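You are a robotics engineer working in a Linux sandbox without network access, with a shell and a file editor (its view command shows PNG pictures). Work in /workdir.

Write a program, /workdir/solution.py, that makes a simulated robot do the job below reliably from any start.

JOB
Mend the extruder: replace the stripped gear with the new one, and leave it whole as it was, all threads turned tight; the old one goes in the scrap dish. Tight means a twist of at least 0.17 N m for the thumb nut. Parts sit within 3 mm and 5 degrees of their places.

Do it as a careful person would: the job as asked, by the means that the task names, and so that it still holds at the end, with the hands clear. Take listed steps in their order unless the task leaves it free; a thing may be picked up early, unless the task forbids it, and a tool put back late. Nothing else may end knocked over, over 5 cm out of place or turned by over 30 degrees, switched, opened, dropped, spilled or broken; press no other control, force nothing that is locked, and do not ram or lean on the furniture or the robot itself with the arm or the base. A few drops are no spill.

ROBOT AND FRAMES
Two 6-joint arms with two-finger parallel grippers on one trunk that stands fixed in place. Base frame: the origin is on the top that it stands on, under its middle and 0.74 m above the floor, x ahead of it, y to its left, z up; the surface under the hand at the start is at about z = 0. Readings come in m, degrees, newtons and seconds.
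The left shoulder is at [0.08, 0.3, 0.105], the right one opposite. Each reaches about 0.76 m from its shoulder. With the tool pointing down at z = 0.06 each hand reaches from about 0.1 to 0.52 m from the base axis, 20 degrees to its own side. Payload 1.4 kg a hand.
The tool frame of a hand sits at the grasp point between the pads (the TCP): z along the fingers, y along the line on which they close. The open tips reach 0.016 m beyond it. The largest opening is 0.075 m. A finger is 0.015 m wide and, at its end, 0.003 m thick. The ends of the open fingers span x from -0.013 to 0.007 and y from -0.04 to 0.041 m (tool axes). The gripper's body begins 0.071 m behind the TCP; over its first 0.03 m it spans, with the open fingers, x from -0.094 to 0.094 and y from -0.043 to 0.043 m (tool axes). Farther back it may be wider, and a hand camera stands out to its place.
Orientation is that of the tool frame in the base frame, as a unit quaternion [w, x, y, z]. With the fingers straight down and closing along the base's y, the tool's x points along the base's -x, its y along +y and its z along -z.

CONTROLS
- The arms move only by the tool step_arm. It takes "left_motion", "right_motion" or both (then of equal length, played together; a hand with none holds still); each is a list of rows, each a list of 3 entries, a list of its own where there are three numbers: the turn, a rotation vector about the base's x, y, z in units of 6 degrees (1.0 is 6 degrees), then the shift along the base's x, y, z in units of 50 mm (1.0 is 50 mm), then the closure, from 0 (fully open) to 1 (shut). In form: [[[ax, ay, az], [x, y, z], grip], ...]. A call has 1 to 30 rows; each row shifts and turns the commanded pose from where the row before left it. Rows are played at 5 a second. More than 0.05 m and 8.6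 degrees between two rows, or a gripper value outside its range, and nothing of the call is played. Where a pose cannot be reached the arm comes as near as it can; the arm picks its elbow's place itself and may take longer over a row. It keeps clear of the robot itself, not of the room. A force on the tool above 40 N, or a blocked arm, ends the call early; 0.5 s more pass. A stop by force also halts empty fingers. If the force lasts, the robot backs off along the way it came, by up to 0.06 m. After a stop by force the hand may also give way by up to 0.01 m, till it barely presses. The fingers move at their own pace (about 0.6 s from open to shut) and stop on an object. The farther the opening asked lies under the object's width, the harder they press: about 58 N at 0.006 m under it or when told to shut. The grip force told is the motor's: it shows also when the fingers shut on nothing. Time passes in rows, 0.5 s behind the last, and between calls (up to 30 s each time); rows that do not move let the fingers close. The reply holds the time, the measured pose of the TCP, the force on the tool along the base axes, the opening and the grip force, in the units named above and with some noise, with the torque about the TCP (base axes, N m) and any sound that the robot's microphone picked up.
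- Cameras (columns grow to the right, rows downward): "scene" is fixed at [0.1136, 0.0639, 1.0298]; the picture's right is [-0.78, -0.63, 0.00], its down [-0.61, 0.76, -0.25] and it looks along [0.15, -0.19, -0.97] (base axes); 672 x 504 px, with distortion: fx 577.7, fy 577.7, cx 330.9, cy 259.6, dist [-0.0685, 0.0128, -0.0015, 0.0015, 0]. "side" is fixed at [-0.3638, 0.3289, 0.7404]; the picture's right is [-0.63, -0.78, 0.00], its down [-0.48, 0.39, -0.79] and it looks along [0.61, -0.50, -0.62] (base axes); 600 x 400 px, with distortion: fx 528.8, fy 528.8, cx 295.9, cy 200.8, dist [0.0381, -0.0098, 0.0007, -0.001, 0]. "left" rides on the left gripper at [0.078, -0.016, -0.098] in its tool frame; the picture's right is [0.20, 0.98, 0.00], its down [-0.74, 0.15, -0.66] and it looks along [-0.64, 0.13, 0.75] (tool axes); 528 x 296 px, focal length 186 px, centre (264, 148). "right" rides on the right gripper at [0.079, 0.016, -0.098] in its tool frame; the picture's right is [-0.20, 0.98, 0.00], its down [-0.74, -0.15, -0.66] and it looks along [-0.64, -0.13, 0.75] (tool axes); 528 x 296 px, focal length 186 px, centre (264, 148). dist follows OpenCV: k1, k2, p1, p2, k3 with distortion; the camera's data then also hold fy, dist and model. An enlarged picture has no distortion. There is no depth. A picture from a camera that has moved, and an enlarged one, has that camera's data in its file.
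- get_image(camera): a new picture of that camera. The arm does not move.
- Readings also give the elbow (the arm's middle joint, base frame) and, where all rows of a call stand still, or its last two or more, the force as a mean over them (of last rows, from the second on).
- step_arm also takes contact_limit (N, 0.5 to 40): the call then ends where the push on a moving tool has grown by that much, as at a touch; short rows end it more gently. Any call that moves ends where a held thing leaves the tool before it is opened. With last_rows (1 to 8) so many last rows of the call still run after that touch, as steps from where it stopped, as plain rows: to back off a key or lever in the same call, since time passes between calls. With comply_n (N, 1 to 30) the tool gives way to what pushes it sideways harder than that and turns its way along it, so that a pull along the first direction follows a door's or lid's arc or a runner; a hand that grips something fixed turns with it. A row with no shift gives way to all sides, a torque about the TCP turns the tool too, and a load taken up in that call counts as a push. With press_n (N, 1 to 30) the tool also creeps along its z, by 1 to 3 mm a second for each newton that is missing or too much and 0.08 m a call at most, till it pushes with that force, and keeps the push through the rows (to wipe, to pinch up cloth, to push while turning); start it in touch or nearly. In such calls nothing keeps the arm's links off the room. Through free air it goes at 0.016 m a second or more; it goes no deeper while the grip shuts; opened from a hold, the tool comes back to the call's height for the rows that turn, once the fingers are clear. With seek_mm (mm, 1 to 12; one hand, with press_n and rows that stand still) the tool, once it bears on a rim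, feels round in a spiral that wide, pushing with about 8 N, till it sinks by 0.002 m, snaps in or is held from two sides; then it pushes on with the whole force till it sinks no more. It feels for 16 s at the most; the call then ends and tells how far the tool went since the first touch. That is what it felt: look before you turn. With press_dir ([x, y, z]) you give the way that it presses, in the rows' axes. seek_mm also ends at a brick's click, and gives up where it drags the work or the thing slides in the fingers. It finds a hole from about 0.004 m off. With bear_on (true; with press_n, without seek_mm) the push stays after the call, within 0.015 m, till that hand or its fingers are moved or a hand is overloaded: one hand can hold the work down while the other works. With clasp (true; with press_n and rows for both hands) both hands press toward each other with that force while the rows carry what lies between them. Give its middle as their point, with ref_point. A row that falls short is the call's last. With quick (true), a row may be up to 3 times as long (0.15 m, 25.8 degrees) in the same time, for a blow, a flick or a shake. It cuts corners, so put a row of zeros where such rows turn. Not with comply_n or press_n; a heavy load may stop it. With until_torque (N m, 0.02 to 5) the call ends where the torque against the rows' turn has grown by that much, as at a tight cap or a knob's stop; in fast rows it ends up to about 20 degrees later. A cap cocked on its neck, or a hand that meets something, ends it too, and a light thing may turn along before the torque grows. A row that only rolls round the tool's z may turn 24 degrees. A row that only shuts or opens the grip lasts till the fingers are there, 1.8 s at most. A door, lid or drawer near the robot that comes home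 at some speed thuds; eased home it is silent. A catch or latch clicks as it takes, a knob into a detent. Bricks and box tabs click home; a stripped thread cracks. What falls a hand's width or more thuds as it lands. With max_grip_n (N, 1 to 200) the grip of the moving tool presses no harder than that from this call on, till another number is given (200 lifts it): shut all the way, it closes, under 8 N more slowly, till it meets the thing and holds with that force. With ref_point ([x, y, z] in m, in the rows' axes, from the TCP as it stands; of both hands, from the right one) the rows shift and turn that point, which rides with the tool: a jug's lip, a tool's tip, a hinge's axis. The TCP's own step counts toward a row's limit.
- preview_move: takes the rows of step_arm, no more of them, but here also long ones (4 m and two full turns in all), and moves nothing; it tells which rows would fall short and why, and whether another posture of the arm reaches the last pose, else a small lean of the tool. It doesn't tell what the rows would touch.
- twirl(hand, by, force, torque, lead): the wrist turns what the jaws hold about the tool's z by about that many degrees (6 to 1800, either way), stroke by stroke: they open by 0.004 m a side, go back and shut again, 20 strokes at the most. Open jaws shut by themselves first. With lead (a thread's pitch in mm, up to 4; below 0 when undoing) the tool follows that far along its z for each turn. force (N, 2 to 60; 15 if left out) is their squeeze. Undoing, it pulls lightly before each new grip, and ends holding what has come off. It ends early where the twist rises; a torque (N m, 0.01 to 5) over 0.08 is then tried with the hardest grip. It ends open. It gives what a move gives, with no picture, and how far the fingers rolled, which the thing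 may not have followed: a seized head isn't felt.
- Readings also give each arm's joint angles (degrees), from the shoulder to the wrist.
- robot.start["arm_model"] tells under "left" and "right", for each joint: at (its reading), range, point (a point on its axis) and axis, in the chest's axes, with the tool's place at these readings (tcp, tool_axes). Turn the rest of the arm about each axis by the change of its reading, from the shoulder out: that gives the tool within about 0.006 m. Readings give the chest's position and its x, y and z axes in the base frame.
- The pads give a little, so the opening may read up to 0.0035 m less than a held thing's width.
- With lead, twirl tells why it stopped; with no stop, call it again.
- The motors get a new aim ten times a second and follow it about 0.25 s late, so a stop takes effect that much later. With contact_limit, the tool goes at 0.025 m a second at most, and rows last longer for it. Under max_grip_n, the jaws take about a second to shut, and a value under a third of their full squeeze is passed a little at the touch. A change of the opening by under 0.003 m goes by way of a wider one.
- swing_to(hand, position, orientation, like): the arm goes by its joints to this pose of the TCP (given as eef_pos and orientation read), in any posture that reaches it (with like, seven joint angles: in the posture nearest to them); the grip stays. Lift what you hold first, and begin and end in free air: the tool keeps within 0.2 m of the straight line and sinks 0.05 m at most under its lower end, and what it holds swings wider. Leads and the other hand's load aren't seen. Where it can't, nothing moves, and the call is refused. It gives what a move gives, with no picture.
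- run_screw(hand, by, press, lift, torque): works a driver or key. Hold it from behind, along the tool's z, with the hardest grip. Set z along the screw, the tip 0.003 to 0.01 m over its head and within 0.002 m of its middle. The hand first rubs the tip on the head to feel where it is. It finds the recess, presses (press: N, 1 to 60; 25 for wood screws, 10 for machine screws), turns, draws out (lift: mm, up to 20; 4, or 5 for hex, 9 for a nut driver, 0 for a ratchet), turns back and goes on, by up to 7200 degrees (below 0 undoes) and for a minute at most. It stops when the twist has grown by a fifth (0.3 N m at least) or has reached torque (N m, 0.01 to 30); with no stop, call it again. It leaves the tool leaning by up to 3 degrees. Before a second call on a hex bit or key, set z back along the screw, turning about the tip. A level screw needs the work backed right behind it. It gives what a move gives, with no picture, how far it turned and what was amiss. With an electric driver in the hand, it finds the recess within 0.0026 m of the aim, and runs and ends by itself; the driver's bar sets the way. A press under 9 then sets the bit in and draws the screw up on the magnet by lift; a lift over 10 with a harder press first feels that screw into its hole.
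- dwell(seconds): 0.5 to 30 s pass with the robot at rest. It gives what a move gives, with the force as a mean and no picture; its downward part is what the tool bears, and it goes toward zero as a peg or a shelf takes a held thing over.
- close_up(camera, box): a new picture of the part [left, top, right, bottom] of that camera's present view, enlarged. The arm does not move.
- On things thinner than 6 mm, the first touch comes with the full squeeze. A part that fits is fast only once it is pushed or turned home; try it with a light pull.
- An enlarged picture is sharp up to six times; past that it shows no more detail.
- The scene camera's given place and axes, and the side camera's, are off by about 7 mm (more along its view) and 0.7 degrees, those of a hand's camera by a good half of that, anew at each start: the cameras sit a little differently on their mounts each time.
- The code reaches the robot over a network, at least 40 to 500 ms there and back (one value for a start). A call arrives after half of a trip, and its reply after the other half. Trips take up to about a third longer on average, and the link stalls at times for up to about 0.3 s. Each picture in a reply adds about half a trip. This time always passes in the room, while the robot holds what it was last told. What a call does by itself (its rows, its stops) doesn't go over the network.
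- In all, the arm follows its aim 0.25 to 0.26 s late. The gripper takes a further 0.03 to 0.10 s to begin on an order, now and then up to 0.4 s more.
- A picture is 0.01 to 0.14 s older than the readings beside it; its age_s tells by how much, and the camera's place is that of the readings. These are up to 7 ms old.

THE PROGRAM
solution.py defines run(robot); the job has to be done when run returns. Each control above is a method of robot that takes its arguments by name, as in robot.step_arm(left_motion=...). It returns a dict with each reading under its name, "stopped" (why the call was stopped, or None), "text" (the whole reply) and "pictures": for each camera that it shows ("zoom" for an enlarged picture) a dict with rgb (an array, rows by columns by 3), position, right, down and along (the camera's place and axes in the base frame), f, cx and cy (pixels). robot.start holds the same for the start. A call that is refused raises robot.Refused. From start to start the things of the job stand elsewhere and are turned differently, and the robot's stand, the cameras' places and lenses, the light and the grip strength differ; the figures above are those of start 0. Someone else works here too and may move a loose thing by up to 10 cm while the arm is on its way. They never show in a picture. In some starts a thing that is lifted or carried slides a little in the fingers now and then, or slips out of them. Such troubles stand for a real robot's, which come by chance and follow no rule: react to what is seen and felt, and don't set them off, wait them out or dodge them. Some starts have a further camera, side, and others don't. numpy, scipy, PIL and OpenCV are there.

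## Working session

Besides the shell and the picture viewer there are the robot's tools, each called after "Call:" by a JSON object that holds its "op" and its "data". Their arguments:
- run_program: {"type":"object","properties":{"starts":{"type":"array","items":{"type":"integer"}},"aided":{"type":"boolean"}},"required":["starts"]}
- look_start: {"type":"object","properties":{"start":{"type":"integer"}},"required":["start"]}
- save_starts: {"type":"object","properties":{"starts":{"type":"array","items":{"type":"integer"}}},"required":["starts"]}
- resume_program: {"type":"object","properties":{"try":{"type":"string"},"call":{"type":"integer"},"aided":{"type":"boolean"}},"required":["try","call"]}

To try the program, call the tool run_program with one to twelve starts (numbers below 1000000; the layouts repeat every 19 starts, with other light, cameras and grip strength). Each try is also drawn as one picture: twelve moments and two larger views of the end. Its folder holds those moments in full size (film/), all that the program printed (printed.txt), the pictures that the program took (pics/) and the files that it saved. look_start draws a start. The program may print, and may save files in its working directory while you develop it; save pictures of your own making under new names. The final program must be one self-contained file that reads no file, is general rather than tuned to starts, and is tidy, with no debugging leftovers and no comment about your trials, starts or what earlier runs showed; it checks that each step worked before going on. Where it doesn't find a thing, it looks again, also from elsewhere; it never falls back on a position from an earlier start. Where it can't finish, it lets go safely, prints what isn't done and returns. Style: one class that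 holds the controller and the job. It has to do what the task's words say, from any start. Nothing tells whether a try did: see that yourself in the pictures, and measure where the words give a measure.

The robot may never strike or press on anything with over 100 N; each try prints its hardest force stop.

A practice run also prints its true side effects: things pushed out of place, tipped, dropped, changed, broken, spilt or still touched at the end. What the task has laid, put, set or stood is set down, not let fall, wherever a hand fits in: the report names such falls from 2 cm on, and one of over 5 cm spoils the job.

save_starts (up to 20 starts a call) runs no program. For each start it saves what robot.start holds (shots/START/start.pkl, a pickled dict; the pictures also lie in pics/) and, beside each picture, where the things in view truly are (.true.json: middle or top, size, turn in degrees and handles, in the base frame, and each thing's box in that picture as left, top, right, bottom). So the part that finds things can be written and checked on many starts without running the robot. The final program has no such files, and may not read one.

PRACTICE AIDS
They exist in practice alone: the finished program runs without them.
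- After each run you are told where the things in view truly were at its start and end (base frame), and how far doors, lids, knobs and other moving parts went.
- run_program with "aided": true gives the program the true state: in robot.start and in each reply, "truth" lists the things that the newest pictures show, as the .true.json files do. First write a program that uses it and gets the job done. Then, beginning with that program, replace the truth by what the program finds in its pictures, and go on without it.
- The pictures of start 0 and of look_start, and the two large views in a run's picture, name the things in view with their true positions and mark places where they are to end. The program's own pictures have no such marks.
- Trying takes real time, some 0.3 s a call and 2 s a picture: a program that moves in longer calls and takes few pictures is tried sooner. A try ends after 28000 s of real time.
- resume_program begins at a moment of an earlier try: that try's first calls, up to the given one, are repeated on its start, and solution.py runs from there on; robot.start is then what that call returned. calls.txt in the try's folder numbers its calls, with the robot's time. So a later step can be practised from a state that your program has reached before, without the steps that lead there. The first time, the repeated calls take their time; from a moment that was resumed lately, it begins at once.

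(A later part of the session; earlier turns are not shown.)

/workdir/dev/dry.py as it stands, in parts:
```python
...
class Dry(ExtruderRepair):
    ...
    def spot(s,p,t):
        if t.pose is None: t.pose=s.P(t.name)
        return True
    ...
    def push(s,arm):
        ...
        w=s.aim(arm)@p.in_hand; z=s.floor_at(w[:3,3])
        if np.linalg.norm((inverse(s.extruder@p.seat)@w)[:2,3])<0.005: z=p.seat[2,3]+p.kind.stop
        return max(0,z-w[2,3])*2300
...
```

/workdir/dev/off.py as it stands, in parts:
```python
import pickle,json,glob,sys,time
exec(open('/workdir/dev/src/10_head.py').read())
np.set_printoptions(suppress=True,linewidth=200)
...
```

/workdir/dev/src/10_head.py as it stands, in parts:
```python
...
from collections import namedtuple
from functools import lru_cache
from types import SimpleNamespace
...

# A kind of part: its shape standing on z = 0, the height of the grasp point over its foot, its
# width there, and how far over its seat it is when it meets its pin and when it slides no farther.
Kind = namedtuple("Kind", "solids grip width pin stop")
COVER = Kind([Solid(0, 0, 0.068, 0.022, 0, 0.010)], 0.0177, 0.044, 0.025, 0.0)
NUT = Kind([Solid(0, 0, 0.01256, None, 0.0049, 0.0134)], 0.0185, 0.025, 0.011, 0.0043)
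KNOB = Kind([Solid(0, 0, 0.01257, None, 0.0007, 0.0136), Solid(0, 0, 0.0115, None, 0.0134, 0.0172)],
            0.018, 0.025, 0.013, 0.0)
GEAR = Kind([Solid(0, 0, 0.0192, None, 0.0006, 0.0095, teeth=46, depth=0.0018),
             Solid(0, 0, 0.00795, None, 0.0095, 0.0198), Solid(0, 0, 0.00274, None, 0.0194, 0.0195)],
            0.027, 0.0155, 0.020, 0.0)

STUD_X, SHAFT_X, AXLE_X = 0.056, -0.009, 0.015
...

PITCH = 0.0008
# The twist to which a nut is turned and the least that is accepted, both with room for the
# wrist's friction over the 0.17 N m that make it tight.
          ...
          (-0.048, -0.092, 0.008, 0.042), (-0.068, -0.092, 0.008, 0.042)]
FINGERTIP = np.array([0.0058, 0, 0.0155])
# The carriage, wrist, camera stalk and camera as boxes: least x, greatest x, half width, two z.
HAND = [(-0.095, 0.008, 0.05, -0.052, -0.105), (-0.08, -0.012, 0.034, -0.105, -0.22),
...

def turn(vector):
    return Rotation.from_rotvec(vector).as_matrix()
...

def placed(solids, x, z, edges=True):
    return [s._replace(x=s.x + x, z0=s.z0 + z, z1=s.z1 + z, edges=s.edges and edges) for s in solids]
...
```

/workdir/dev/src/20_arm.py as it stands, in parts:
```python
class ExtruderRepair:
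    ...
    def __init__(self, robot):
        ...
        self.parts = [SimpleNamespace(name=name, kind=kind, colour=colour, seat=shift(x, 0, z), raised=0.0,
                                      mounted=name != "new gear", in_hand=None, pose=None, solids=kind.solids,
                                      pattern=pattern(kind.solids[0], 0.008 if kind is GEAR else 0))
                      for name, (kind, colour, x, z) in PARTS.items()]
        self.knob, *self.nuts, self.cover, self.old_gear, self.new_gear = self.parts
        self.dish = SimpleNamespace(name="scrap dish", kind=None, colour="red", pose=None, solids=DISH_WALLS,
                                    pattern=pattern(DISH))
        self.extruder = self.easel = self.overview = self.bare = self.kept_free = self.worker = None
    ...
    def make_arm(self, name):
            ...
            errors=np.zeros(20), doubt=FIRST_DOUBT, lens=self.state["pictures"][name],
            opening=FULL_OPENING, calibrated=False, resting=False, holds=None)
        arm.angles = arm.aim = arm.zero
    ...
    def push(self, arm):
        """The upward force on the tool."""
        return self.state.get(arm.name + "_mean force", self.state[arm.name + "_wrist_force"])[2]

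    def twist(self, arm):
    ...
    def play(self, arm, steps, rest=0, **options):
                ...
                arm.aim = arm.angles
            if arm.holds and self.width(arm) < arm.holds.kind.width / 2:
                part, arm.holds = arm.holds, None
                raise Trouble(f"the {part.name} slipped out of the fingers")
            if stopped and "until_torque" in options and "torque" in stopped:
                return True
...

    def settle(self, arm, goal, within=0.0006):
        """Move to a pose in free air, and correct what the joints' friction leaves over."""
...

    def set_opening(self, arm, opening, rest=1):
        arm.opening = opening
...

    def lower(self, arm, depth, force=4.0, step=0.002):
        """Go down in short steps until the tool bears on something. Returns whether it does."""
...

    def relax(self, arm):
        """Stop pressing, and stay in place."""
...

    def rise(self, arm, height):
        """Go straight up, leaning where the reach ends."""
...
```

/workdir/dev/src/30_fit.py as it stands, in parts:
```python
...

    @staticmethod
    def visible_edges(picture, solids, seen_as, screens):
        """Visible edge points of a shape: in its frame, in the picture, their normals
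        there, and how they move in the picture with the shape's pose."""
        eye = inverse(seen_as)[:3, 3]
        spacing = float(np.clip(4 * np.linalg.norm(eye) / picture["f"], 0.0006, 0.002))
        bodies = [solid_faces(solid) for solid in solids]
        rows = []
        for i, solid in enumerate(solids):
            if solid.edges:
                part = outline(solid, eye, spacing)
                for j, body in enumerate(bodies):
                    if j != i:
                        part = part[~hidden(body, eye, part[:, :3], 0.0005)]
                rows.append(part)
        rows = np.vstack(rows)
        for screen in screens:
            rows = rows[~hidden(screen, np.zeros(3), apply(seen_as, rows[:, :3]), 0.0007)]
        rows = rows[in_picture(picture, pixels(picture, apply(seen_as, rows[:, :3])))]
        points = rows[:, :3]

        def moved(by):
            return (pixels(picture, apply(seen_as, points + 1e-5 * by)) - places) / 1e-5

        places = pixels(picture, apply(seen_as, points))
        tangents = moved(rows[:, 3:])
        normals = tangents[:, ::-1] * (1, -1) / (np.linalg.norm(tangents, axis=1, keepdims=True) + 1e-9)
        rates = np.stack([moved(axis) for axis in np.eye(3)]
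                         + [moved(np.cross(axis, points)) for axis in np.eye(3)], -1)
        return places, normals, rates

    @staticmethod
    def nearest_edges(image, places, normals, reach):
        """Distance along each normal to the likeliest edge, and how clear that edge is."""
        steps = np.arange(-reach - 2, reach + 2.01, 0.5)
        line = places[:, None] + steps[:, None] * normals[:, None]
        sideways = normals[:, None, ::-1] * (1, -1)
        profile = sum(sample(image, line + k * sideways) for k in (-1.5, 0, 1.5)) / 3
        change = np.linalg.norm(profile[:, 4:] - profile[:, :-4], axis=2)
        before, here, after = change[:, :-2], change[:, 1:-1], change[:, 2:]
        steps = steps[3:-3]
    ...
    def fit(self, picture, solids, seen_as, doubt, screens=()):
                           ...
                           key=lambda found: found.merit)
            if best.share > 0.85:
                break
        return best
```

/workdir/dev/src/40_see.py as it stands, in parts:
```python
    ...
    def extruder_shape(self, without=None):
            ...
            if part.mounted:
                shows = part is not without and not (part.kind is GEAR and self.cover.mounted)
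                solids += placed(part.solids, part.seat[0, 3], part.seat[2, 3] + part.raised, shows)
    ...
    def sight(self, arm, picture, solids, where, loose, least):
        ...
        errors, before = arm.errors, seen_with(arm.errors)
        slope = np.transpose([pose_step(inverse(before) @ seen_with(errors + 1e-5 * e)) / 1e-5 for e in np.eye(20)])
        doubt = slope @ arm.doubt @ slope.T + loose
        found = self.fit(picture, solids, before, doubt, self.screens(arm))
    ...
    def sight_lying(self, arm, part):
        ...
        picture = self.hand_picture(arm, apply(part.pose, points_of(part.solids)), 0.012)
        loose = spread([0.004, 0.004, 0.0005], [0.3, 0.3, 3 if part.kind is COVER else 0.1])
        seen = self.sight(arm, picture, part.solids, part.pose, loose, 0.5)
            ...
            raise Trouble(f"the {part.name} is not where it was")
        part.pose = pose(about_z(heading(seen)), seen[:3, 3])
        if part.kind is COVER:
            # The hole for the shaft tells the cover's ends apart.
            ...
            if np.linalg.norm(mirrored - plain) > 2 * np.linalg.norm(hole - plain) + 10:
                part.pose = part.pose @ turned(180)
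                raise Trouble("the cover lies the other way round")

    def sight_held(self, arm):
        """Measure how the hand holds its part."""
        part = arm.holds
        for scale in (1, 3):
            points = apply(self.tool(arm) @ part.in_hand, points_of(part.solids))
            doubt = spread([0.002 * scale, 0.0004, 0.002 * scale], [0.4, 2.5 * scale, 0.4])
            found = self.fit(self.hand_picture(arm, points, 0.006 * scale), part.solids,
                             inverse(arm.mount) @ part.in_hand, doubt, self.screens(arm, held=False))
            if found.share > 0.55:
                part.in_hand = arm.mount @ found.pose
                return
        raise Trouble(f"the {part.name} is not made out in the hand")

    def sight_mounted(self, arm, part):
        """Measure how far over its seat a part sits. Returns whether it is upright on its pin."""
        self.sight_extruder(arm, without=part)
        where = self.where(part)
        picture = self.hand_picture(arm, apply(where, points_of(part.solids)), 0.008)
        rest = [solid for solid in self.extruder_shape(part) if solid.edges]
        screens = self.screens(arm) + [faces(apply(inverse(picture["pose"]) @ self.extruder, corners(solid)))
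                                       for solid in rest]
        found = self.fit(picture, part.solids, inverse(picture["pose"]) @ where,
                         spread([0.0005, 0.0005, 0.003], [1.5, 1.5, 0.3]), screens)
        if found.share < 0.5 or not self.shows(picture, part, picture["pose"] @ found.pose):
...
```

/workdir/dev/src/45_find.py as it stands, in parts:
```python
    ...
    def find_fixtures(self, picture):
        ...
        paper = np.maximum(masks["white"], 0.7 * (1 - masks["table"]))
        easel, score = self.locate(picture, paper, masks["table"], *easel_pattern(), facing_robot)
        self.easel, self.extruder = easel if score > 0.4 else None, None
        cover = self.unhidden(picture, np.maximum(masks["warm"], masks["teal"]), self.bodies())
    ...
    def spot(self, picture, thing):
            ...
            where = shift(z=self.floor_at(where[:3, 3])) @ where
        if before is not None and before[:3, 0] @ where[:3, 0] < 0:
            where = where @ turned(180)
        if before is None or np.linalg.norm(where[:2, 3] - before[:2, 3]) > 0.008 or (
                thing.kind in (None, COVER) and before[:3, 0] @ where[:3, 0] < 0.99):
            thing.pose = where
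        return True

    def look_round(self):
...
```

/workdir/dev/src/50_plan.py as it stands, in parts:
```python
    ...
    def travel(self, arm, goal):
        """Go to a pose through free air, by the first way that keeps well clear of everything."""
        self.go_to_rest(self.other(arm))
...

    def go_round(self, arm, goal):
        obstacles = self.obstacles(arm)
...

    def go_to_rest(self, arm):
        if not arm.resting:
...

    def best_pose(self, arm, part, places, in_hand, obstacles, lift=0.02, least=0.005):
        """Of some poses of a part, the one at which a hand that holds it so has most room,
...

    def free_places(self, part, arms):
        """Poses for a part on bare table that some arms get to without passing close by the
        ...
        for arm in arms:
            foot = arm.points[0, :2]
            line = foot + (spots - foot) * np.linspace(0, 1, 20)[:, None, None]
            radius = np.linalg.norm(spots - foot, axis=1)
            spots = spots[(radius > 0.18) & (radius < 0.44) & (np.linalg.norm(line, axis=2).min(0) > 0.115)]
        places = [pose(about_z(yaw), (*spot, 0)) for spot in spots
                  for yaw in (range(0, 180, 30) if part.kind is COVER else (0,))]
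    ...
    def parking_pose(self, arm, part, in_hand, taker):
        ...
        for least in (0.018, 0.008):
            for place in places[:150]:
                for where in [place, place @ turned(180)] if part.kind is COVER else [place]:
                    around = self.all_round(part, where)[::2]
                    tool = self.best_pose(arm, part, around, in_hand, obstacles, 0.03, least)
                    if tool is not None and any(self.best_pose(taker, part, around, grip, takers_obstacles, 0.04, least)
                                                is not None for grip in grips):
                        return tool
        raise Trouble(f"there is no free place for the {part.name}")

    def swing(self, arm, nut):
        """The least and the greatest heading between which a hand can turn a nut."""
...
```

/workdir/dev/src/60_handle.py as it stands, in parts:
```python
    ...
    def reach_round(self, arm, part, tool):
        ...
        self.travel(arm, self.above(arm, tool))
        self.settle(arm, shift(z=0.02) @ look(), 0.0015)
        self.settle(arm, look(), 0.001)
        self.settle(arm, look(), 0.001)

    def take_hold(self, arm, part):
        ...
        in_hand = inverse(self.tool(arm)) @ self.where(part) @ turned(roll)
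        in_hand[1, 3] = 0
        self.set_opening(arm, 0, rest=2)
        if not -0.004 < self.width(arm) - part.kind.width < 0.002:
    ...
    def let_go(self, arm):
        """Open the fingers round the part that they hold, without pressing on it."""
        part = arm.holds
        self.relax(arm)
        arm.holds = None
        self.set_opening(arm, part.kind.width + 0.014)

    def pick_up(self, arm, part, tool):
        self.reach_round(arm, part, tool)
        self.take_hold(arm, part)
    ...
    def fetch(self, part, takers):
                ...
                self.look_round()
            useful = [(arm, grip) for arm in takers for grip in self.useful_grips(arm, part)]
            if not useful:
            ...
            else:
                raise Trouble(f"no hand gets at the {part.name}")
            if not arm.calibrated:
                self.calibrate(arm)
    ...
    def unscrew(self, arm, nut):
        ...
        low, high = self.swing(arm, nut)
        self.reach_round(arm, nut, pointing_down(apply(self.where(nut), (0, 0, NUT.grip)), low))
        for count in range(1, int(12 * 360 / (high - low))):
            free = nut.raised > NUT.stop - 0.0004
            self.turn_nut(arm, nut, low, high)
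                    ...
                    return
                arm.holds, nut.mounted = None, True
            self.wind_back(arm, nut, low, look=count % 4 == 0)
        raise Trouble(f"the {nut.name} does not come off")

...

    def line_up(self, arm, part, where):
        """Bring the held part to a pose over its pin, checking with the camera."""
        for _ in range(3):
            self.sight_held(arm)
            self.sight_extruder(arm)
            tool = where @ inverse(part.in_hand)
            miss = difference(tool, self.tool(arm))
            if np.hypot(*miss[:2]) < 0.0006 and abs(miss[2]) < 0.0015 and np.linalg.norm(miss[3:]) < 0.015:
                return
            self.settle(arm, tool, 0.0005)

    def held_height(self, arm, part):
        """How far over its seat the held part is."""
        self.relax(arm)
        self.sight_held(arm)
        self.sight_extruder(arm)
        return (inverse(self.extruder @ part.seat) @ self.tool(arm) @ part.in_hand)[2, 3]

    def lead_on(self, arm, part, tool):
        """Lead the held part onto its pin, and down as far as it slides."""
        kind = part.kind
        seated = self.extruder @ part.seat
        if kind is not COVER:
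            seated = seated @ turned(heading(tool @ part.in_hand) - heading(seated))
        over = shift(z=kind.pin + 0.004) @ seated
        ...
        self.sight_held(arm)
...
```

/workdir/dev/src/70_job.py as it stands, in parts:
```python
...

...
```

```bash
cd /workdir/dev; cp -r src src_old2; python3 - <<'E'
import re
def sub(f,a,b,n=1):
    s=open('src/'+f).read()
    assert s.count(a)==n,(f,a,s.count(a))
    open('src/'+f,'w').write(s.replace(a,b))
H='10_head.py'
sub(H,'''# A kind of part: its shape standing on z = 0, the height of the grasp point over its foot, its
# width there, and how far over its seat it is when it meets its pin and when it slides no farther.
Kind = namedtuple("Kind", "solids grip width pin stop")
COVER = Kind([Solid(0, 0, 0.068, 0.022, 0, 0.010)], 0.0177, 0.044, 0.025, 0.0)
NUT = Kind([Solid(0, 0, 0.01256, None, 0.0049, 0.0134)], 0.0185, 0.025, 0.011, 0.0043)
KNOB = Kind([Solid(0, 0, 0.01257, None, 0.0007, 0.0136), Solid(0, 0, 0.0115, None, 0.0134, 0.0172)],
            0.018, 0.025, 0.013, 0.0)
GEAR = Kind([Solid(0, 0, 0.0192, None, 0.0006, 0.0095, teeth=46, depth=0.0018),
             Solid(0, 0, 0.00795, None, 0.0095, 0.0198), Solid(0, 0, 0.00274, None, 0.0194, 0.0195)],
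            0.027, 0.0155, 0.020, 0.0)
''','''# A kind of part: its shape standing on z = 0; the height of the grasp point over its foot, and its
# width there; how far over its seat it meets its pin, and how far at most once it has slid home;
# and, if its heading matters, the headings at which it can be gripped.
Kind = namedtuple("Kind", "solids grip width pin home rolls", defaults=((),))
COVER = Kind([Solid(0, 0, 0.068, 0.022, 0, 0.010)], 0.0177, 0.044, 0.025, 0.0015, (0, 180))
NUT = Kind([Solid(0, 0, 0.01256, None, 0.0049, 0.0134), Solid(0, 0, 0.0065, None, 0, 0.0049, False)],
           0.0185, 0.025, 0.011, 0.0078)
KNOB = Kind([Solid(0, 0, 0.013, None, 0.0002, 0.0138, teeth=12, depth=0.00077),
             Solid(0, 0, 0.01164, None, 0.0136, 0.0171)], 0.018, 0.025, 0.013, 0.0018, range(0, 360, 10))
GEAR = Kind([Solid(0, 0, 0.0192, None, 0.0006, 0.0095, teeth=46, depth=0.0018),
             Solid(0, 0, 0.00795, None, 0.0095, 0.0198), Solid(0, 0, 0.00274, None, 0.0194, 0.0195)],
            0.027, 0.0155, 0.021, 0.0018)
''')
sub(H,'''PITCH = 0.0008
''','''# The studs' pitch, the length of thread that a nut runs down, and how far a gear keeps off its axle
# while it passes the top of the shaft.
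PITCH, THREAD, SIDESTEP = 0.0008, 0.0043, 0.007
''')
sub(H,'''FINGERTIP = np.array([0.0058, 0, 0.0155])
''','''FINGERTIP, PAD = np.array([0.0058, 0, 0.0155]), np.array([0, 0, 0.01])
''')
sub(H,'''def placed(solids''','''def rates_of(function, count):
    """How a pose that depends on some numbers moves, in its own frame, with each of them."""
    here = inverse(function(np.zeros(count)))
    return np.transpose([pose_step(here @ function(1e-5 * unit)) / 1e-5 for unit in np.eye(count)])


def heading_doubt(kind):
    """The degrees by which a part's outline may be turned from what is known of it."""
    teeth = kind.solids[0].teeth
    return 150 / teeth if teeth else 3 if kind.rolls else 0.1


def placed(solids''')

A='20_arm.py'
sub(A,"opening=FULL_OPENING, calibrated=False, resting=False, holds=None)","opening=FULL_OPENING, free_push=0.0, calibrated=False, resting=False, holds=None)")
sub(A,'''        """The upward force on the tool."""
        return self.state.get(arm.name + "_mean force", self.state[arm.name + "_wrist_force"])[2]
''','''        """The upward force on the tool, beyond what it last read in free air."""
        return self.state.get(arm.name + "_mean force", self.state[arm.name + "_wrist_force"])[2] - arm.free_push
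''')
s=open('src/'+A).read()
a=s.index('    def settle('); b=s.index('    def set_opening(')
s=s[:a]+'''    def miss(self, arm, goal, within, square):
        """What is left of the way to a pose, without the turns that are too slight to
        matter, or None if the tool is there."""
        miss = difference(goal, self.tool(arm))
        tilted, twisted = np.linalg.norm(miss[3:5]) > 0.02, abs(miss[5]) > square
        if tilted or twisted or np.linalg.norm(miss[:2]) > within or abs(miss[2]) > max(within, 0.0015):
            return miss * [1, 1, 1, tilted, tilted, twisted]
        return None

    def settle(self, arm, goal, within, square=0.03):
        """Move to a pose in free air, and correct what the joints' friction leaves over."""
        for _ in range(7):
            miss = self.miss(arm, goal, within, square)
            if miss is None:
                return
            if np.linalg.norm(miss[:3]) > 0.005 or np.linalg.norm(miss[3:]) > 0.05:
                self.move(arm, goal, pace=0.012)
            else:
                self.play(arm, [0.7 * miss], rest=2)
                arm.aim = arm.angles
            if self.push(arm) > 12:
                raise Trouble(f"the {arm.name} hand has met something")
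        if np.linalg.norm(difference(goal, self.tool(arm))[:3]) > within + 0.003:
            raise Trouble(f"the {arm.name} hand does not get to {goal[:3, 3].round(3)}")

'''+s[b:]
a=s.index('    def lower('); b=s.index('    def relax(')
s=s[:a]+'''    def lower(self, arm, depth, force=5.0, step=0.002):
        """Go down in short steps until the tool bears on something. Returns whether it does."""
        for _ in range(int(np.ceil(depth / step))):
            if self.push(arm) > force:
                break
            self.move(arm, shift(z=-step) @ self.aim(arm), touching=True)
        return self.push(arm) > force

'''+s[b:]
a=s.index('    def rise(')
s=s[:a]+'''    def raised(self, arm, tool, height):
        """A pose straight over another, leaned if the reach ends there."""
        goal = shift(z=height) @ tool
        leaned = None if self.joints_for(arm, goal, 0.5) is not None else self.leaning(arm, goal)
        return goal if leaned is None else leaned

    def rise(self, arm, height):
        self.move(arm, self.raised(arm, self.tool(arm), height), pace=0.01)
'''
open('src/'+A,'w').write(s)

F='30_fit.py'
sub(F,'''            if best.share > 0.85:
                break
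        return best''','''            if best.share > 0.85:
                break
        if best.share and solids[0].teeth:
            tooth = 360 / solids[0].teeth
            best.pose = best.pose @ turned(-tooth * round(heading(inverse(seen_as) @ best.pose) / tooth))
        return best''')

S='40_see.py'
sub(S,"shows = part is not without and not (part.kind is GEAR and self.cover.mounted)","shows = part is not without and part.kind is not GEAR")
sub(S,'''        slope = np.transpose([pose_step(inverse(before) @ seen_with(errors + 1e-5 * e)) / 1e-5 for e in np.eye(20)])
''','''        slope = rates_of(lambda change: seen_with(errors + change), 20)
''')
sub(S,"[0.3, 0.3, 3 if part.kind is COVER else 0.1]","[0.3, 0.3, heading_doubt(part.kind)]")
s=open('src/'+S).read()
a=s.index('    def sight_held('); b=s.index('    def sight_mounted(')
s=s[:a]+'''    def sight_held(self, arm):
        """Measure how the hand holds its part, which may have slid and swung between the pads."""
        def slid(step):
            return shift(*PAD) @ small_pose(step) @ shift(*-PAD) @ part.in_hand

        part, fits = arm.holds, []
        slope = rates_of(slid, 6)
        points = apply(self.tool(arm) @ part.in_hand, points_of(part.solids))
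        for scale, swings in ((1, [0]), (3, [0, -20, 20, -40, 40])):
            picture = self.hand_picture(arm, points, 0.006 * scale)
            doubt = slope @ spread([0.002 * scale, 0.0004, 0.002 * scale], [0.4, 2.5 * scale, 0.4]) @ slope.T
            doubt[5, 5] += np.radians(0 if part.kind is COVER else heading_doubt(part.kind)) ** 2
            fits += [self.fit(picture, part.solids, inverse(arm.mount) @ slid([0, 0, 0, 0, np.radians(swing), 0]),
                              doubt, self.screens(arm, held=False)) for swing in swings]
            best = max(fits, key=lambda found: found.merit)
            if best.share > 0.75:
                break
        if best.share < 0.55:
            raise Unseen(f"the {part.name} is not made out in the hand")
        part.in_hand = arm.mount @ best.pose

'''+s[b:]
s=s.replace("spread([0.0005, 0.0005, 0.003], [1.5, 1.5, 0.3]), screens)","spread([0.0005, 0.0005, 0.003], [1.5, 1.5, heading_doubt(part.kind)]), screens)")
open('src/'+S,'w').write(s)
sub(H,'''def turn(vector):''','''class Unseen(Trouble):
    """A held part is not made out."""


def turn(vector):''')

D='45_find.py'
sub(D,'''        easel, score = self.locate(picture, paper, masks["table"], *easel_pattern(), facing_robot)
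''','''        easel, score = max((self.locate(picture, paper, masks["table"], *easel_pattern(), facing_robot)
                            for _ in range(5)), key=lambda found: found[1])
''')
sub(D,"thing.kind in (None, COVER) and before","thing.kind in (None, COVER) and before")
E
grep -n '\.stop\|is COVER\|is not COVER\|self.push' src/*.py | cut -c1-170
```

```text
src/20_arm.py:213:            if self.push(arm) > 12:
src/20_arm.py:225:            if self.push(arm) > force:
src/20_arm.py:228:        return self.push(arm) > force
src/40_see.py:111:        if part.kind is COVER:
src/40_see.py:132:            doubt[5, 5] += np.radians(0 if part.kind is COVER else heading_doubt(part.kind)) ** 2
src/50_plan.py:116:        return [where] if part.kind is COVER else [where @ turned(yaw) for yaw in range(0, 360, 10)]
src/50_plan.py:140:        grips = (self.grip_on(part, 0, roll) for roll in ((0, 180) if part.kind is COVER else (0,)))
src/50_plan.py:156:                  for yaw in (range(0, 180, 30) if part.kind is COVER else (0,))]
src/50_plan.py:173:                for where in [place, place @ turned(180)] if part.kind is COVER else [place]:
src/50_plan.py:191:            if reached(yaw, 0) and reached(yaw, NUT.stop) and self.working_room(
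src/60_handle.py:47:        roll = 0 if part.kind is COVER else heading(self.tool(arm) @ pose(DOWN)) - heading(self.where(part))
src/60_handle.py:102:                      for roll in ((0, 180) if part.kind is COVER else (0,))]
src/60_handle.py:122:        start, free = self.aim(arm), self.push(arm)
src/60_handle.py:125:            if free - self.push(arm) > (12 if part.kind is NUT else 28):
src/60_handle.py:144:        nut.raised = np.clip(nut.raised + rise * (not stopped), 0, NUT.stop)
src/60_handle.py:158:            free = nut.raised > NUT.stop - 0.0004
src/60_handle.py:221:        if kind is not COVER:
src/60_handle.py:233:                if height < kind.stop + 0.001 or height > kind.pin - 0.0015:
src/60_handle.py:236:                self.move(arm, self.aim(arm) @ turned(wiggle / (8 if kind is COVER else 1)), touching=True)
src/60_handle.py:239:            if height < kind.stop + 0.001:
src/70_job.py:39:            tool = self.seat_pose(arm, part, self.cover_grip() if part.kind is COVER else self.grip_on(part))
src/70_job.py:112:        part.mounted, part.raised = True, part.kind.stop
src/70_job.py:145:                part.mounted, part.raised = True, part.kind.stop
```

```bash
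cd /workdir/dev; cat > ed.py <<'E'
def sub(f,a,b,n=1):
    s=open('/workdir/dev/src/'+f).read()
    assert s.count(a)==n,(f,a,s.count(a))
    open('/workdir/dev/src/'+f,'w').write(s.replace(a,b))
def rep(f,first,nxt,new):
    s=open('/workdir/dev/src/'+f).read()
    a=s.index(first); b=s.index(nxt,a+1) if nxt else len(s)
    open('/workdir/dev/src/'+f,'w').write(s[:a]+new+s[b:])
H,A,F,S,D,P,N,J='10_head.py 20_arm.py 30_fit.py 40_see.py 45_find.py 50_plan.py 60_handle.py 70_job.py'.split()
E
python3 - <<'E'
from ed import *
sub(A,'''mounted=name != "new gear", in_hand=None, pose=None, solids=kind.solids,
                                      pattern=''','''mounted=name != "new gear", in_hand=None, pose=None, heading=0.0,
                                      solids=kind.solids, pattern=''')
sub(A,'''pose=None, solids=DISH_WALLS,
                                    pattern=pattern(DISH))''','''pose=None, heading=0.0,
                                    solids=DISH_WALLS, pattern=pattern(DISH))''')
sub(A,'''            if arm.holds and self.width(arm) < arm.holds.kind.width / 2:
                part, arm.holds = arm.holds, None
                raise Trouble(f"the {part.name} slipped out of the fingers")
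''','''            part = arm.holds
            if part:
                part.heading = heading(self.tool(arm) @ part.in_hand)
                if self.width(arm) < part.kind.width / 2:
                    arm.holds = None
                    raise Trouble(f"the {part.name} slipped out of the fingers")
''')
sub(D,'''        if before is not None and before[:3, 0] @ where[:3, 0] < 0:
            where = where @ turned(180)
        if before is None or np.linalg.norm(where[:2, 3] - before[:2, 3]) > 0.008 or (
                thing.kind in (None, COVER) and before[:3, 0] @ where[:3, 0] < 0.99):
            thing.pose = where
        return True
''','''        swung = (heading(where) - thing.heading + 90) % 180 - 90 if thing.kind in (None, COVER) else 0
        if before is None or np.linalg.norm(where[:2, 3] - before[:2, 3]) > 0.008 or abs(swung) > 8:
            self.note_lying(thing, thing.heading + swung, where[:3, 3])
        return True

    @staticmethod
    def note_lying(thing, yaw, position):
        thing.heading, thing.pose = yaw, pose(about_z(yaw), position)
''')
sub(S,"        part.pose = pose(about_z(heading(seen)), seen[:3, 3])\n","        self.note_lying(part, heading(seen), seen[:3, 3])\n")
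sub(S,"                part.pose = part.pose @ turned(180)\n","                self.note_lying(part, part.heading + 180, seen[:3, 3])\n")

rep(P,'    def go_round(','    def go_to_rest(','''    def clear_way(self, arm, goal):
        """The first way to a pose that keeps well clear of everything, else the best there is."""
        obstacles = self.obstacles(arm)
        wanted = 0.013 if arm.calibrated else 0.025
        ends = [self.clearance(arm, end, obstacles) for end in (self.aim(arm), goal)]
        best = np.inf, None, None
        for way in self.ways(arm, goal):
            stations = [a + (b - a) * k for a, b in zip([arm.aim, *way], way)
                        for k in np.linspace(0, 1, int(np.abs(b - a).max() / 0.04) + 2)[1:]]
            rooms = np.array([self.clearance(arm, self.tool_at(arm, angles), obstacles) for angles in stations])
            lack = (np.maximum(wanted - rooms, 0) ** 2).sum()
            if lack < best[0]:
                best = lack, way, rooms.min()
            if rooms.min() > min(wanted, *ends) - 0.001 and np.sum(rooms < wanted) < 8:
                best = lack, way, rooms.min()
                break
        if best[2] < min(0.004, ends[0] - 0.002):
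            raise Trouble(f"no clear way leads the {arm.name} hand to {goal[:3, 3].round(3)}")
        return best[1]

    def gets_over(self, arm, tool):
        try:
            self.clear_way(arm, self.above(arm, tool))
        except Trouble:
            return False
        return True

    def go_round(self, arm, goal):
        self.follow(arm, self.clear_way(arm, goal))
        arm.free_push += np.clip(self.push(arm), -3, 3)

''')
sub(P,'''        """Go to a pose through free air, by the first way that keeps well clear of everything."""''','''        """Go to a pose through free air, with the other hand out of the way."""''')
rep(P,'    def best_pose(','    def free_places(','''    @staticmethod
    def trunk_gap(arm, spots):
        """How near to the trunk's axis an arm passes when it reaches for each of some spots."""
        foot = arm.points[0, :2]
        return np.linalg.norm(foot + (spots - foot) * np.linspace(0, 1, 20)[:, None, None], axis=2).min(0)

    def merit(self, arm, part, tool, obstacles, lift, least):
        """How good a pose is for a hand round a part: the more room and the less roll, the better.
        It is -inf unless the hand has the `least` room, and can lift the part from there."""
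        roll = (heading(tool @ pose(DOWN)) - self.bearing(arm, tool[:3, 3]) + 180) % 360 - 180
        if abs(roll) > 135 or self.trunk_gap(arm, tool[:2, 3]) < 0.085:
            return -np.inf
        if any(self.joints_for(arm, shift(z=z) @ tool, 3) is None for z in (lift, 0)):
            return -np.inf
        room = self.working_room(tool, part, obstacles)
        return min(room, 0.02) - 0.006 * (roll / 100) ** 2 if room > least else -np.inf

    def best_tool(self, arm, part, where, grips, lift=0.02, least=0.005):
        """The best pose for a hand that holds a part at a place with one of some grips, or None.
        A part whose heading does not matter may be turned there."""
        obstacles = self.obstacles(arm, part)
        tools = [where @ turned(yaw) @ inverse(grip) for grip in grips
                 for yaw in ((0,) if part.kind.rolls else range(0, 360, 10))]
        merits = [self.merit(arm, part, tool, obstacles, lift, least) for tool in tools]
        return tools[np.argmax(merits)] if max(merits) > -np.inf else None

    def grips_on(self, part, lean=0):
        return [self.grip_on(part, lean, roll) for roll in part.kind.rolls or (0,)]

    def seat_pose(self, part, grips):
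        """The working tool's pose when it holds a part on its seat, or None if it cannot."""
        return self.best_tool(self.worker, part, self.extruder @ part.seat, grips, lift=part.kind.pin + 0.005)

    def dish_pose(self, arm, part, in_hand):
        """The tool's pose when it holds a part on the floor of the dish, or None if it cannot."""
        if self.dish.pose is None:
            self.find(self.dish)
        for x, y in ((0, 0), (0.018, 0), (-0.018, 0), (0, 0.01), (0, -0.01)):
            tool = self.best_tool(arm, part, self.dish.pose @ shift(x, y, DISH_FLOOR), [in_hand], 0.035, 0.01)
            if tool is not None:
                return tool
        return None

    def useful_grips(self, arm, part):
        """The grips with which a hand can bring a part to where it has to go."""
        if part is self.old_gear:
            grips = (self.grip_on(part, lean) for lean in (0, 12, 24, -15))
            return [grip for grip in grips if self.dish_pose(arm, part, grip) is not None]
        tool = self.seat_pose(part, self.grips_on(part)) if arm is self.worker else None
        if tool is None:
            return []
        return [inverse(tool) @ self.extruder @ part.seat if part.kind.rolls else self.grip_on(part)]

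''')
sub(P,'''            foot = arm.points[0, :2]
            line = foot + (spots - foot) * np.linspace(0, 1, 20)[:, None, None]
            radius = np.linalg.norm(spots - foot, axis=1)
            spots = spots[(radius > 0.18) & (radius < 0.44) & (np.linalg.norm(line, axis=2).min(0) > 0.115)]
''','''            radius = np.linalg.norm(spots - arm.points[0, :2], axis=1)
            spots = spots[(radius > 0.18) & (radius < 0.44) & (self.trunk_gap(arm, spots) > 0.115)]
''')
rep(P,'''            for place in places[:150]:''','''        raise Trouble(f"there is no free place''','''            for place in places[:150]:
                turns = [place @ turned(yaw) for yaw in range(0, 360, 180 if part.kind is COVER else 20)]
                giving = [self.merit(arm, part, where @ inverse(in_hand), obstacles, 0.03, least) for where in turns]
                for grip in grips if max(giving) > -np.inf else ():
                    taking = [self.merit(taker, part, where @ inverse(grip), takers_obstacles, 0.04, least)
                              for where in turns]
                    both = np.add(giving, taking if part.kind.rolls else max(taking))
                    if both.max() > -np.inf:
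                        return turns[both.argmax()] @ inverse(in_hand)
''')
sub(P,"reached(yaw, NUT.stop)","reached(yaw, THREAD)")

sub(N,'''        self.settle(arm, shift(z=0.02) @ look(), 0.0015)
        self.settle(arm, look(), 0.001)
        self.settle(arm, look(), 0.001)
''','''        self.settle(arm, self.raised(arm, look(), 0.02), 0.0015)
        for _ in range(2):
            self.settle(arm, look(), 0.001, 0.015 if part.kind is COVER else 0.03)
''')
sub(N,"roll = 0 if part.kind is COVER else","roll = 0 if part.kind.rolls else")
sub(N,'''        in_hand[1, 3] = 0
''','''        in_hand[1, 3] = 0
''')
rep(N,'''        self.sight_held(arm)
        for height, within in ((0.02''','''        self.let_go(arm)
        self.rise(arm, 0.025)''','''        with suppress(Unseen):
            self.sight_held(arm)
            for height, within in ((0.02, 0.004), (0.006, 0.002)):
                self.settle(arm, shift(z=height) @ where @ inverse(part.in_hand), within)
        if not self.lower(arm, self.tool(arm)[2, 3] - tool[2, 3] + 0.015):
            raise Trouble(f"the {part.name} meets nothing to stand on")
        stands = self.tool(arm) @ part.in_hand
        self.note_lying(part, heading(stands), (*stands[:2, 3], where[2, 3]))
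''')
sub(H,"from functools","from contextlib import suppress\nfrom functools")
rep(N,'''            useful = [(arm, grip)''','''            else:
                raise Trouble(f"no hand gets at''','''            useful = [(arm, [grip]) for arm in takers for grip in self.useful_grips(arm, part)]
            if not useful:
                raise Trouble(f"no hand gets to the place for the {part.name}")
            others = [(arm, self.grips_on(part, lean)) for lean in (0, 15, -15, 30, -30) for arm in self.arms]
            for number, (arm, grips) in enumerate(useful + others):
                tool = self.best_tool(arm, part, part.pose, grips, least=0.008)
                if tool is not None and self.gets_over(arm, tool):
                    break
''')
sub(N,"start, free = self.aim(arm), self.push(arm)","start = self.aim(arm)")
sub(N,"if free - self.push(arm) > (12","if -self.push(arm) > (12")
sub(N,"NUT.stop","THREAD",2)
sub(N,"NUT.grip)), low))\n        for count in range(1, int(12 * 360 / (high - low))):\n","NUT.grip)), high))\n        for count in range(int(12 * 360 / (high - low))):\n            self.wind_back(arm, nut, low, look=count % 4 == 0)\n")
sub(N,"                arm.holds, nut.mounted = None, True\n            self.wind_back(arm, nut, low, look=count % 4 == 0)\n","                arm.holds, nut.mounted = None, True\n")
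rep(N,'    def line_up(','    def held_height(','''    def line_up(self, arm, part, where):
        """Bring the held part to a pose over its pin, checking with the camera."""
        square = 0.007 if part.kind is COVER else 0.03
        for _ in range(3):
            self.sight_held(arm)
            self.sight_extruder(arm)
            tool = where @ inverse(part.in_hand)
            if self.miss(arm, tool, 0.0006, 1.2 * square) is None:
                return
            self.settle(arm, tool, 0.0005, square)

    def sidestep(self, part):
        """The shift that keeps a part clear of the shaft."""
        return shift(*self.extruder[:3, 0] * SIDESTEP * (part.kind is GEAR))

''')
rep(N,'    def lead_on(',None,'''    def lead_on(self, arm, part, tool):
        """Lead the held part onto its pin, and down as far as it slides."""
        kind = part.kind
        seated = self.extruder @ part.seat
        if not kind.rolls:
            seated = seated @ turned(heading(tool @ part.in_hand) - heading(seated))
        over = shift(z=kind.pin + 0.004) @ seated
        beside = self.sidestep(part) @ shift(z=0.003) @ over
        self.travel(arm, self.above(arm, beside @ inverse(part.in_hand), least=0.005))
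        self.sight_held(arm)
        self.sight_extruder(arm)
        self.settle(arm, beside @ inverse(part.in_hand), 0.001)
        for x, y in ((0, 0), (0, 0), (1, 0), (-1, 0), (0, 1), (0, -1), (1, 1), (-1, -1), (1, -1), (-1, 1)):
            self.line_up(arm, part, over @ shift(0.0011 * x, 0.0011 * y))
            self.lower(arm, kind.pin + 0.014, force=9 if kind is KNOB else 6)
            height = self.held_height(arm, part)
            for wiggle in (4, -8, 8, -4):
                if not kind.home < height < kind.pin - 0.002:
                    break
                self.lower(arm, height + 0.008, force=10)
                self.move(arm, self.aim(arm) @ turned(wiggle / (8 if kind is COVER else 1)), touching=True)
                self.lower(arm, height + 0.004, force=12)
                height = self.held_height(arm, part)
            if height < kind.home:
                part.raised = float(np.clip(height, 0, THREAD))
                return
            part.raised = min(height, kind.pin)
            if not self.draw_off(arm, part):
                break
        raise Trouble(f"the {part.name} does not go onto its pin")

''')
rep(J,'''        grip = self.cover_grip()''','''    def pull_off(''','''        for grip in self.useful_grips(self.worker, self.cover):
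            self.kept_free = self.parking_pose(self.worker, self.cover, grip, self.worker) @ grip

''')
sub(J,"self.seat_pose(arm, part, self.cover_grip() if part.kind is COVER else self.grip_on(part))","self.seat_pose(part, self.grips_on(part))")
sub(J,'''                raise Trouble(f"the {part.name} holds fast")
''','''                raise Trouble(f"the {part.name} holds fast")
            if part.kind is GEAR:
                self.move(arm, self.sidestep(part) @ self.tool(arm))
''')
sub(J,"self.seat_pose(arm, part, part.in_hand)","self.seat_pose(part, [part.in_hand])",2)
sub(J,"        part.mounted, part.raised = True, part.kind.stop\n        self.let_go","        part.mounted = True\n        self.let_go")
sub(J,"True, part.kind.stop","True, part.kind.home / 2")
sub(J,"part.raised > 0.0012:","part.raised > 0.0018:")
E
sed -i 's/p.kind.stop/(THREAD if p.kind is NUT else 0)/; s/part.kind.stop/(THREAD if part.kind is NUT else 0)/' dry.py; sed -i 's/if t.pose is None: t.pose=s.P(t.name)/if t.pose is None: t.pose=s.P(t.name); t.heading=heading(t.pose)/' dry.py
export OMP_NUM_THREADS=1 OPENBLAS_NUM_THREADS=1; (python3 dry.py 0 3 5 7 > /tmp/d1.txt 2>&1 &  python3 dry.py 11 15 16 17 > /tmp/d2.txt 2>&1; wait); sleep 5; cat /tmp/d1.txt /tmp/d2.txt
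```

```text
0 [] 687s calls328 cpu49 room6 ['sw170', 'sw170'] l:feed@[10, 12] l:first@[26, 30] l:second@[34, 30] l:cover@[24, 20] l:stripped@[22, -13]
3 [] 743s calls349 cpu74 room6 ['sw170', 'sw170'] l:feed@[10, 12] l:first@[24, 38] l:second@[32, 42] l:cover@[24, 24] l:stripped@[14, -2] r:stripped@[25, -27]
5 [] 748s calls349 cpu90 room6 ['sw170', 'sw170'] l:feed@[10, 12] l:first@[34, 40] l:second@[24, 42] l:cover@[24, 28] l:stripped@[14, -2] r:stripped@[20, -23]
7 [] 685s calls328 cpu50 room6 ['sw170', 'sw170'] l:feed@[8, 12] view0.68 view0.69 l:first@[34, 20] l:second@[24, 40] l:cover@[26, 30] l:stripped@[23, -6]
11 [] 737s calls349 cpu63 room6 ['sw170', 'sw170'] l:feed@[10, 12] l:first@[26, 30] l:second@[34, 30] l:cover@[24, 20] l:stripped@[31, -9] r:new@[14, -10]
15 [] 710s calls328 cpu64 room6 ['sw170', 'sw170'] l:feed@[20, 18] l:first@[34, 40] l:second@[8, 10] l:cover@[24, 32] l:stripped@[13, -10]
16 [] 759s calls389 cpu59 room6 ['sw70', 'sw170'] l:feed@[20, 42] l:first@[34, 38] l:second@[28, 4] l:cover@[26, 30] l:stripped@[10, 9]
17 [] 679s calls328 cpu37 room6 ['sw170', 'sw170'] l:feed@[34, 40] l:first@[20, 42] l:second@[18, 0] l:cover@[24, 30] l:stripped@[10, 9]
```

```bash
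cd /workdir/dev; cat > t18.py <<'E'
from t9 import *
from mont import load
d,T=start(0); j=ExtruderRepair(R(d))
for run in sys.argv[1:]:
    L=load(f'../runs/{run}/log.pkl')
    for i,c in enumerate(L):
        if 'fit' not in c: continue
        so,seen,doubt,scr=c['fit']
        kind=None
        if len(so)==2: kind=KNOB if so[0][2]<0.014 else GEAR
        if kind is None:
            if len(so)>=21 and i%4==0:
                new=[Solid(*s) for s in so if not (abs(s[2]-0.01257)<1e-6 or abs(s[2]-0.0115)<1e-6)]+placed(KNOB.solids,SHAFT_X,0.094)
                f=j.fit(c,new,seen,doubt,scr); print(i,'EXT',c['tag'],'->',round(f.share,2),(pose_step(inverse(c['fitted'])@f.pose)[:3]*1000).round(1))
            continue
        if kind is GEAR and i%3: continue
        dd=doubt.copy(); dd[5,5]+=np.radians(heading_doubt(kind))**2
        f=j.fit(c,kind.solids,seen,dd,scr); st=pose_step(inverse(c['fitted'])@f.pose)
        ax=f.pose[:3,2]
        print(i,'K' if kind is KNOB else 'G',c['tag'],'->',round(f.share,2),(st[:3]*1000).round(1),np.degrees(st[3:]).round(1),np.degrees(ax[:2]).round(1))
E
OMP_NUM_THREADS=1 python3 t18.py 017_start2
```

```text
8 EXT #20 n21 sh0.96 -> 0.96 [ 0.  0. -0.]
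12 EXT #29 n21 sh0.92 -> 0.92 [ 0.  -0.   0.1]
13 K #36 n2 sh0.74 -> 0.87 [ 0.3  0.  -0.2] [-0.  -1.5  9.5] [ 0.2 38.1]
14 K #39 n2 sh0.75 -> 0.91 [ 0.3  0.  -0.1] [ 0.1 -1.6  9.5] [ 0.  38.1]
15 K #48 n2 sh0.72 -> 0.84 [-0.4 -0.2  0.4] [0.1 0.7 9.8] [-0.5 39.6]
54 G #234 n2 sh0.57 -> 0.81 [-0.4  0.5 -0.2] [-0.4 -0.2 -2.6] [-2.2 45.3]
57 G #245 n2 sh0.67 -> 0.75 [-0.8 -0.1  0.6] [ 0.2 -2.2  2.3] [-2.  45.7]
60 G #259 n2 sh0.68 -> 0.97 [-0.5  0.  -0.1] [-0.4 -0.2  2.6] [ 0.1 37.7]
63 G #268 n2 sh0.66 -> 0.93 [-0.5 -0.2  0.9] [ 0.1 -2.4 -0.6] [ 0.4 37.8]
69 G #279 n2 sh0.66 -> 0.89 [-0.5 -0.2  0.9] [ 0.2 -2.7 -0.6] [ 0.4 37.7]
75 G #307 n2 sh0.64 -> 0.89 [-0.5 -0.2  0.9] [ 0.3 -2.6 -0.5] [ 0.2 37.7]
145 K #568 n2 sh0.76 -> 0.92 [ 0.2  0.  -0.5] [0.1 0.4 9.7] [ 0.7 37.7]
146 K #570 n2 sh0.77 -> 0.91 [-0.1 -0.   0. ] [0.1 0.4 9.8] [-0.2 37.9]
147 K #572 n2 sh0.67 -> 0.76 [ 0.2  0.1 -0.3] [0.2 0.3 9.7] [-0.1 37.9]
148 K #576 n2 sh0.74 -> 0.9 [ 0.1  0.  -0.2] [0.1 0.5 9.7] [ 0.1 38.2]
149 K #578 n2 sh0.71 -> 0.86 [ 0.2  0.1 -0.3] [0.1 0.7 9.7] [ 0.2 38.2]
151 K #582 n2 sh0.74 -> 0.84 [ 0.3  0.  -0.1] [-0.  -1.5  9.6] [ 0.3 38.3]
153 K #586 n2 sh0.73 -> 0.89 [ 0.2  0.1 -0.4] [0.2 0.7 9.6] [ 0.3 38.3]
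155 K #595 n2 sh0.71 -> 0.84 [ 0.3  0.  -0.2] [ 0.1 -1.5  9.6] [ 0.5 38.3]
157 K #612 n2 sh0.74 -> 0.88 [ 0.2  0.1 -0.4] [0.3 0.6 9.7] [ 0.4 38.5]
160 K #621 n2 sh0.78 -> 0.92 [ 0.3  1.  -1.2] [ 0.1  0.3 -0.1] [ 0.5 40.5]
```

```bash
cd /workdir/dev; ./mk.sh full.py
```

```text
(no output)
```

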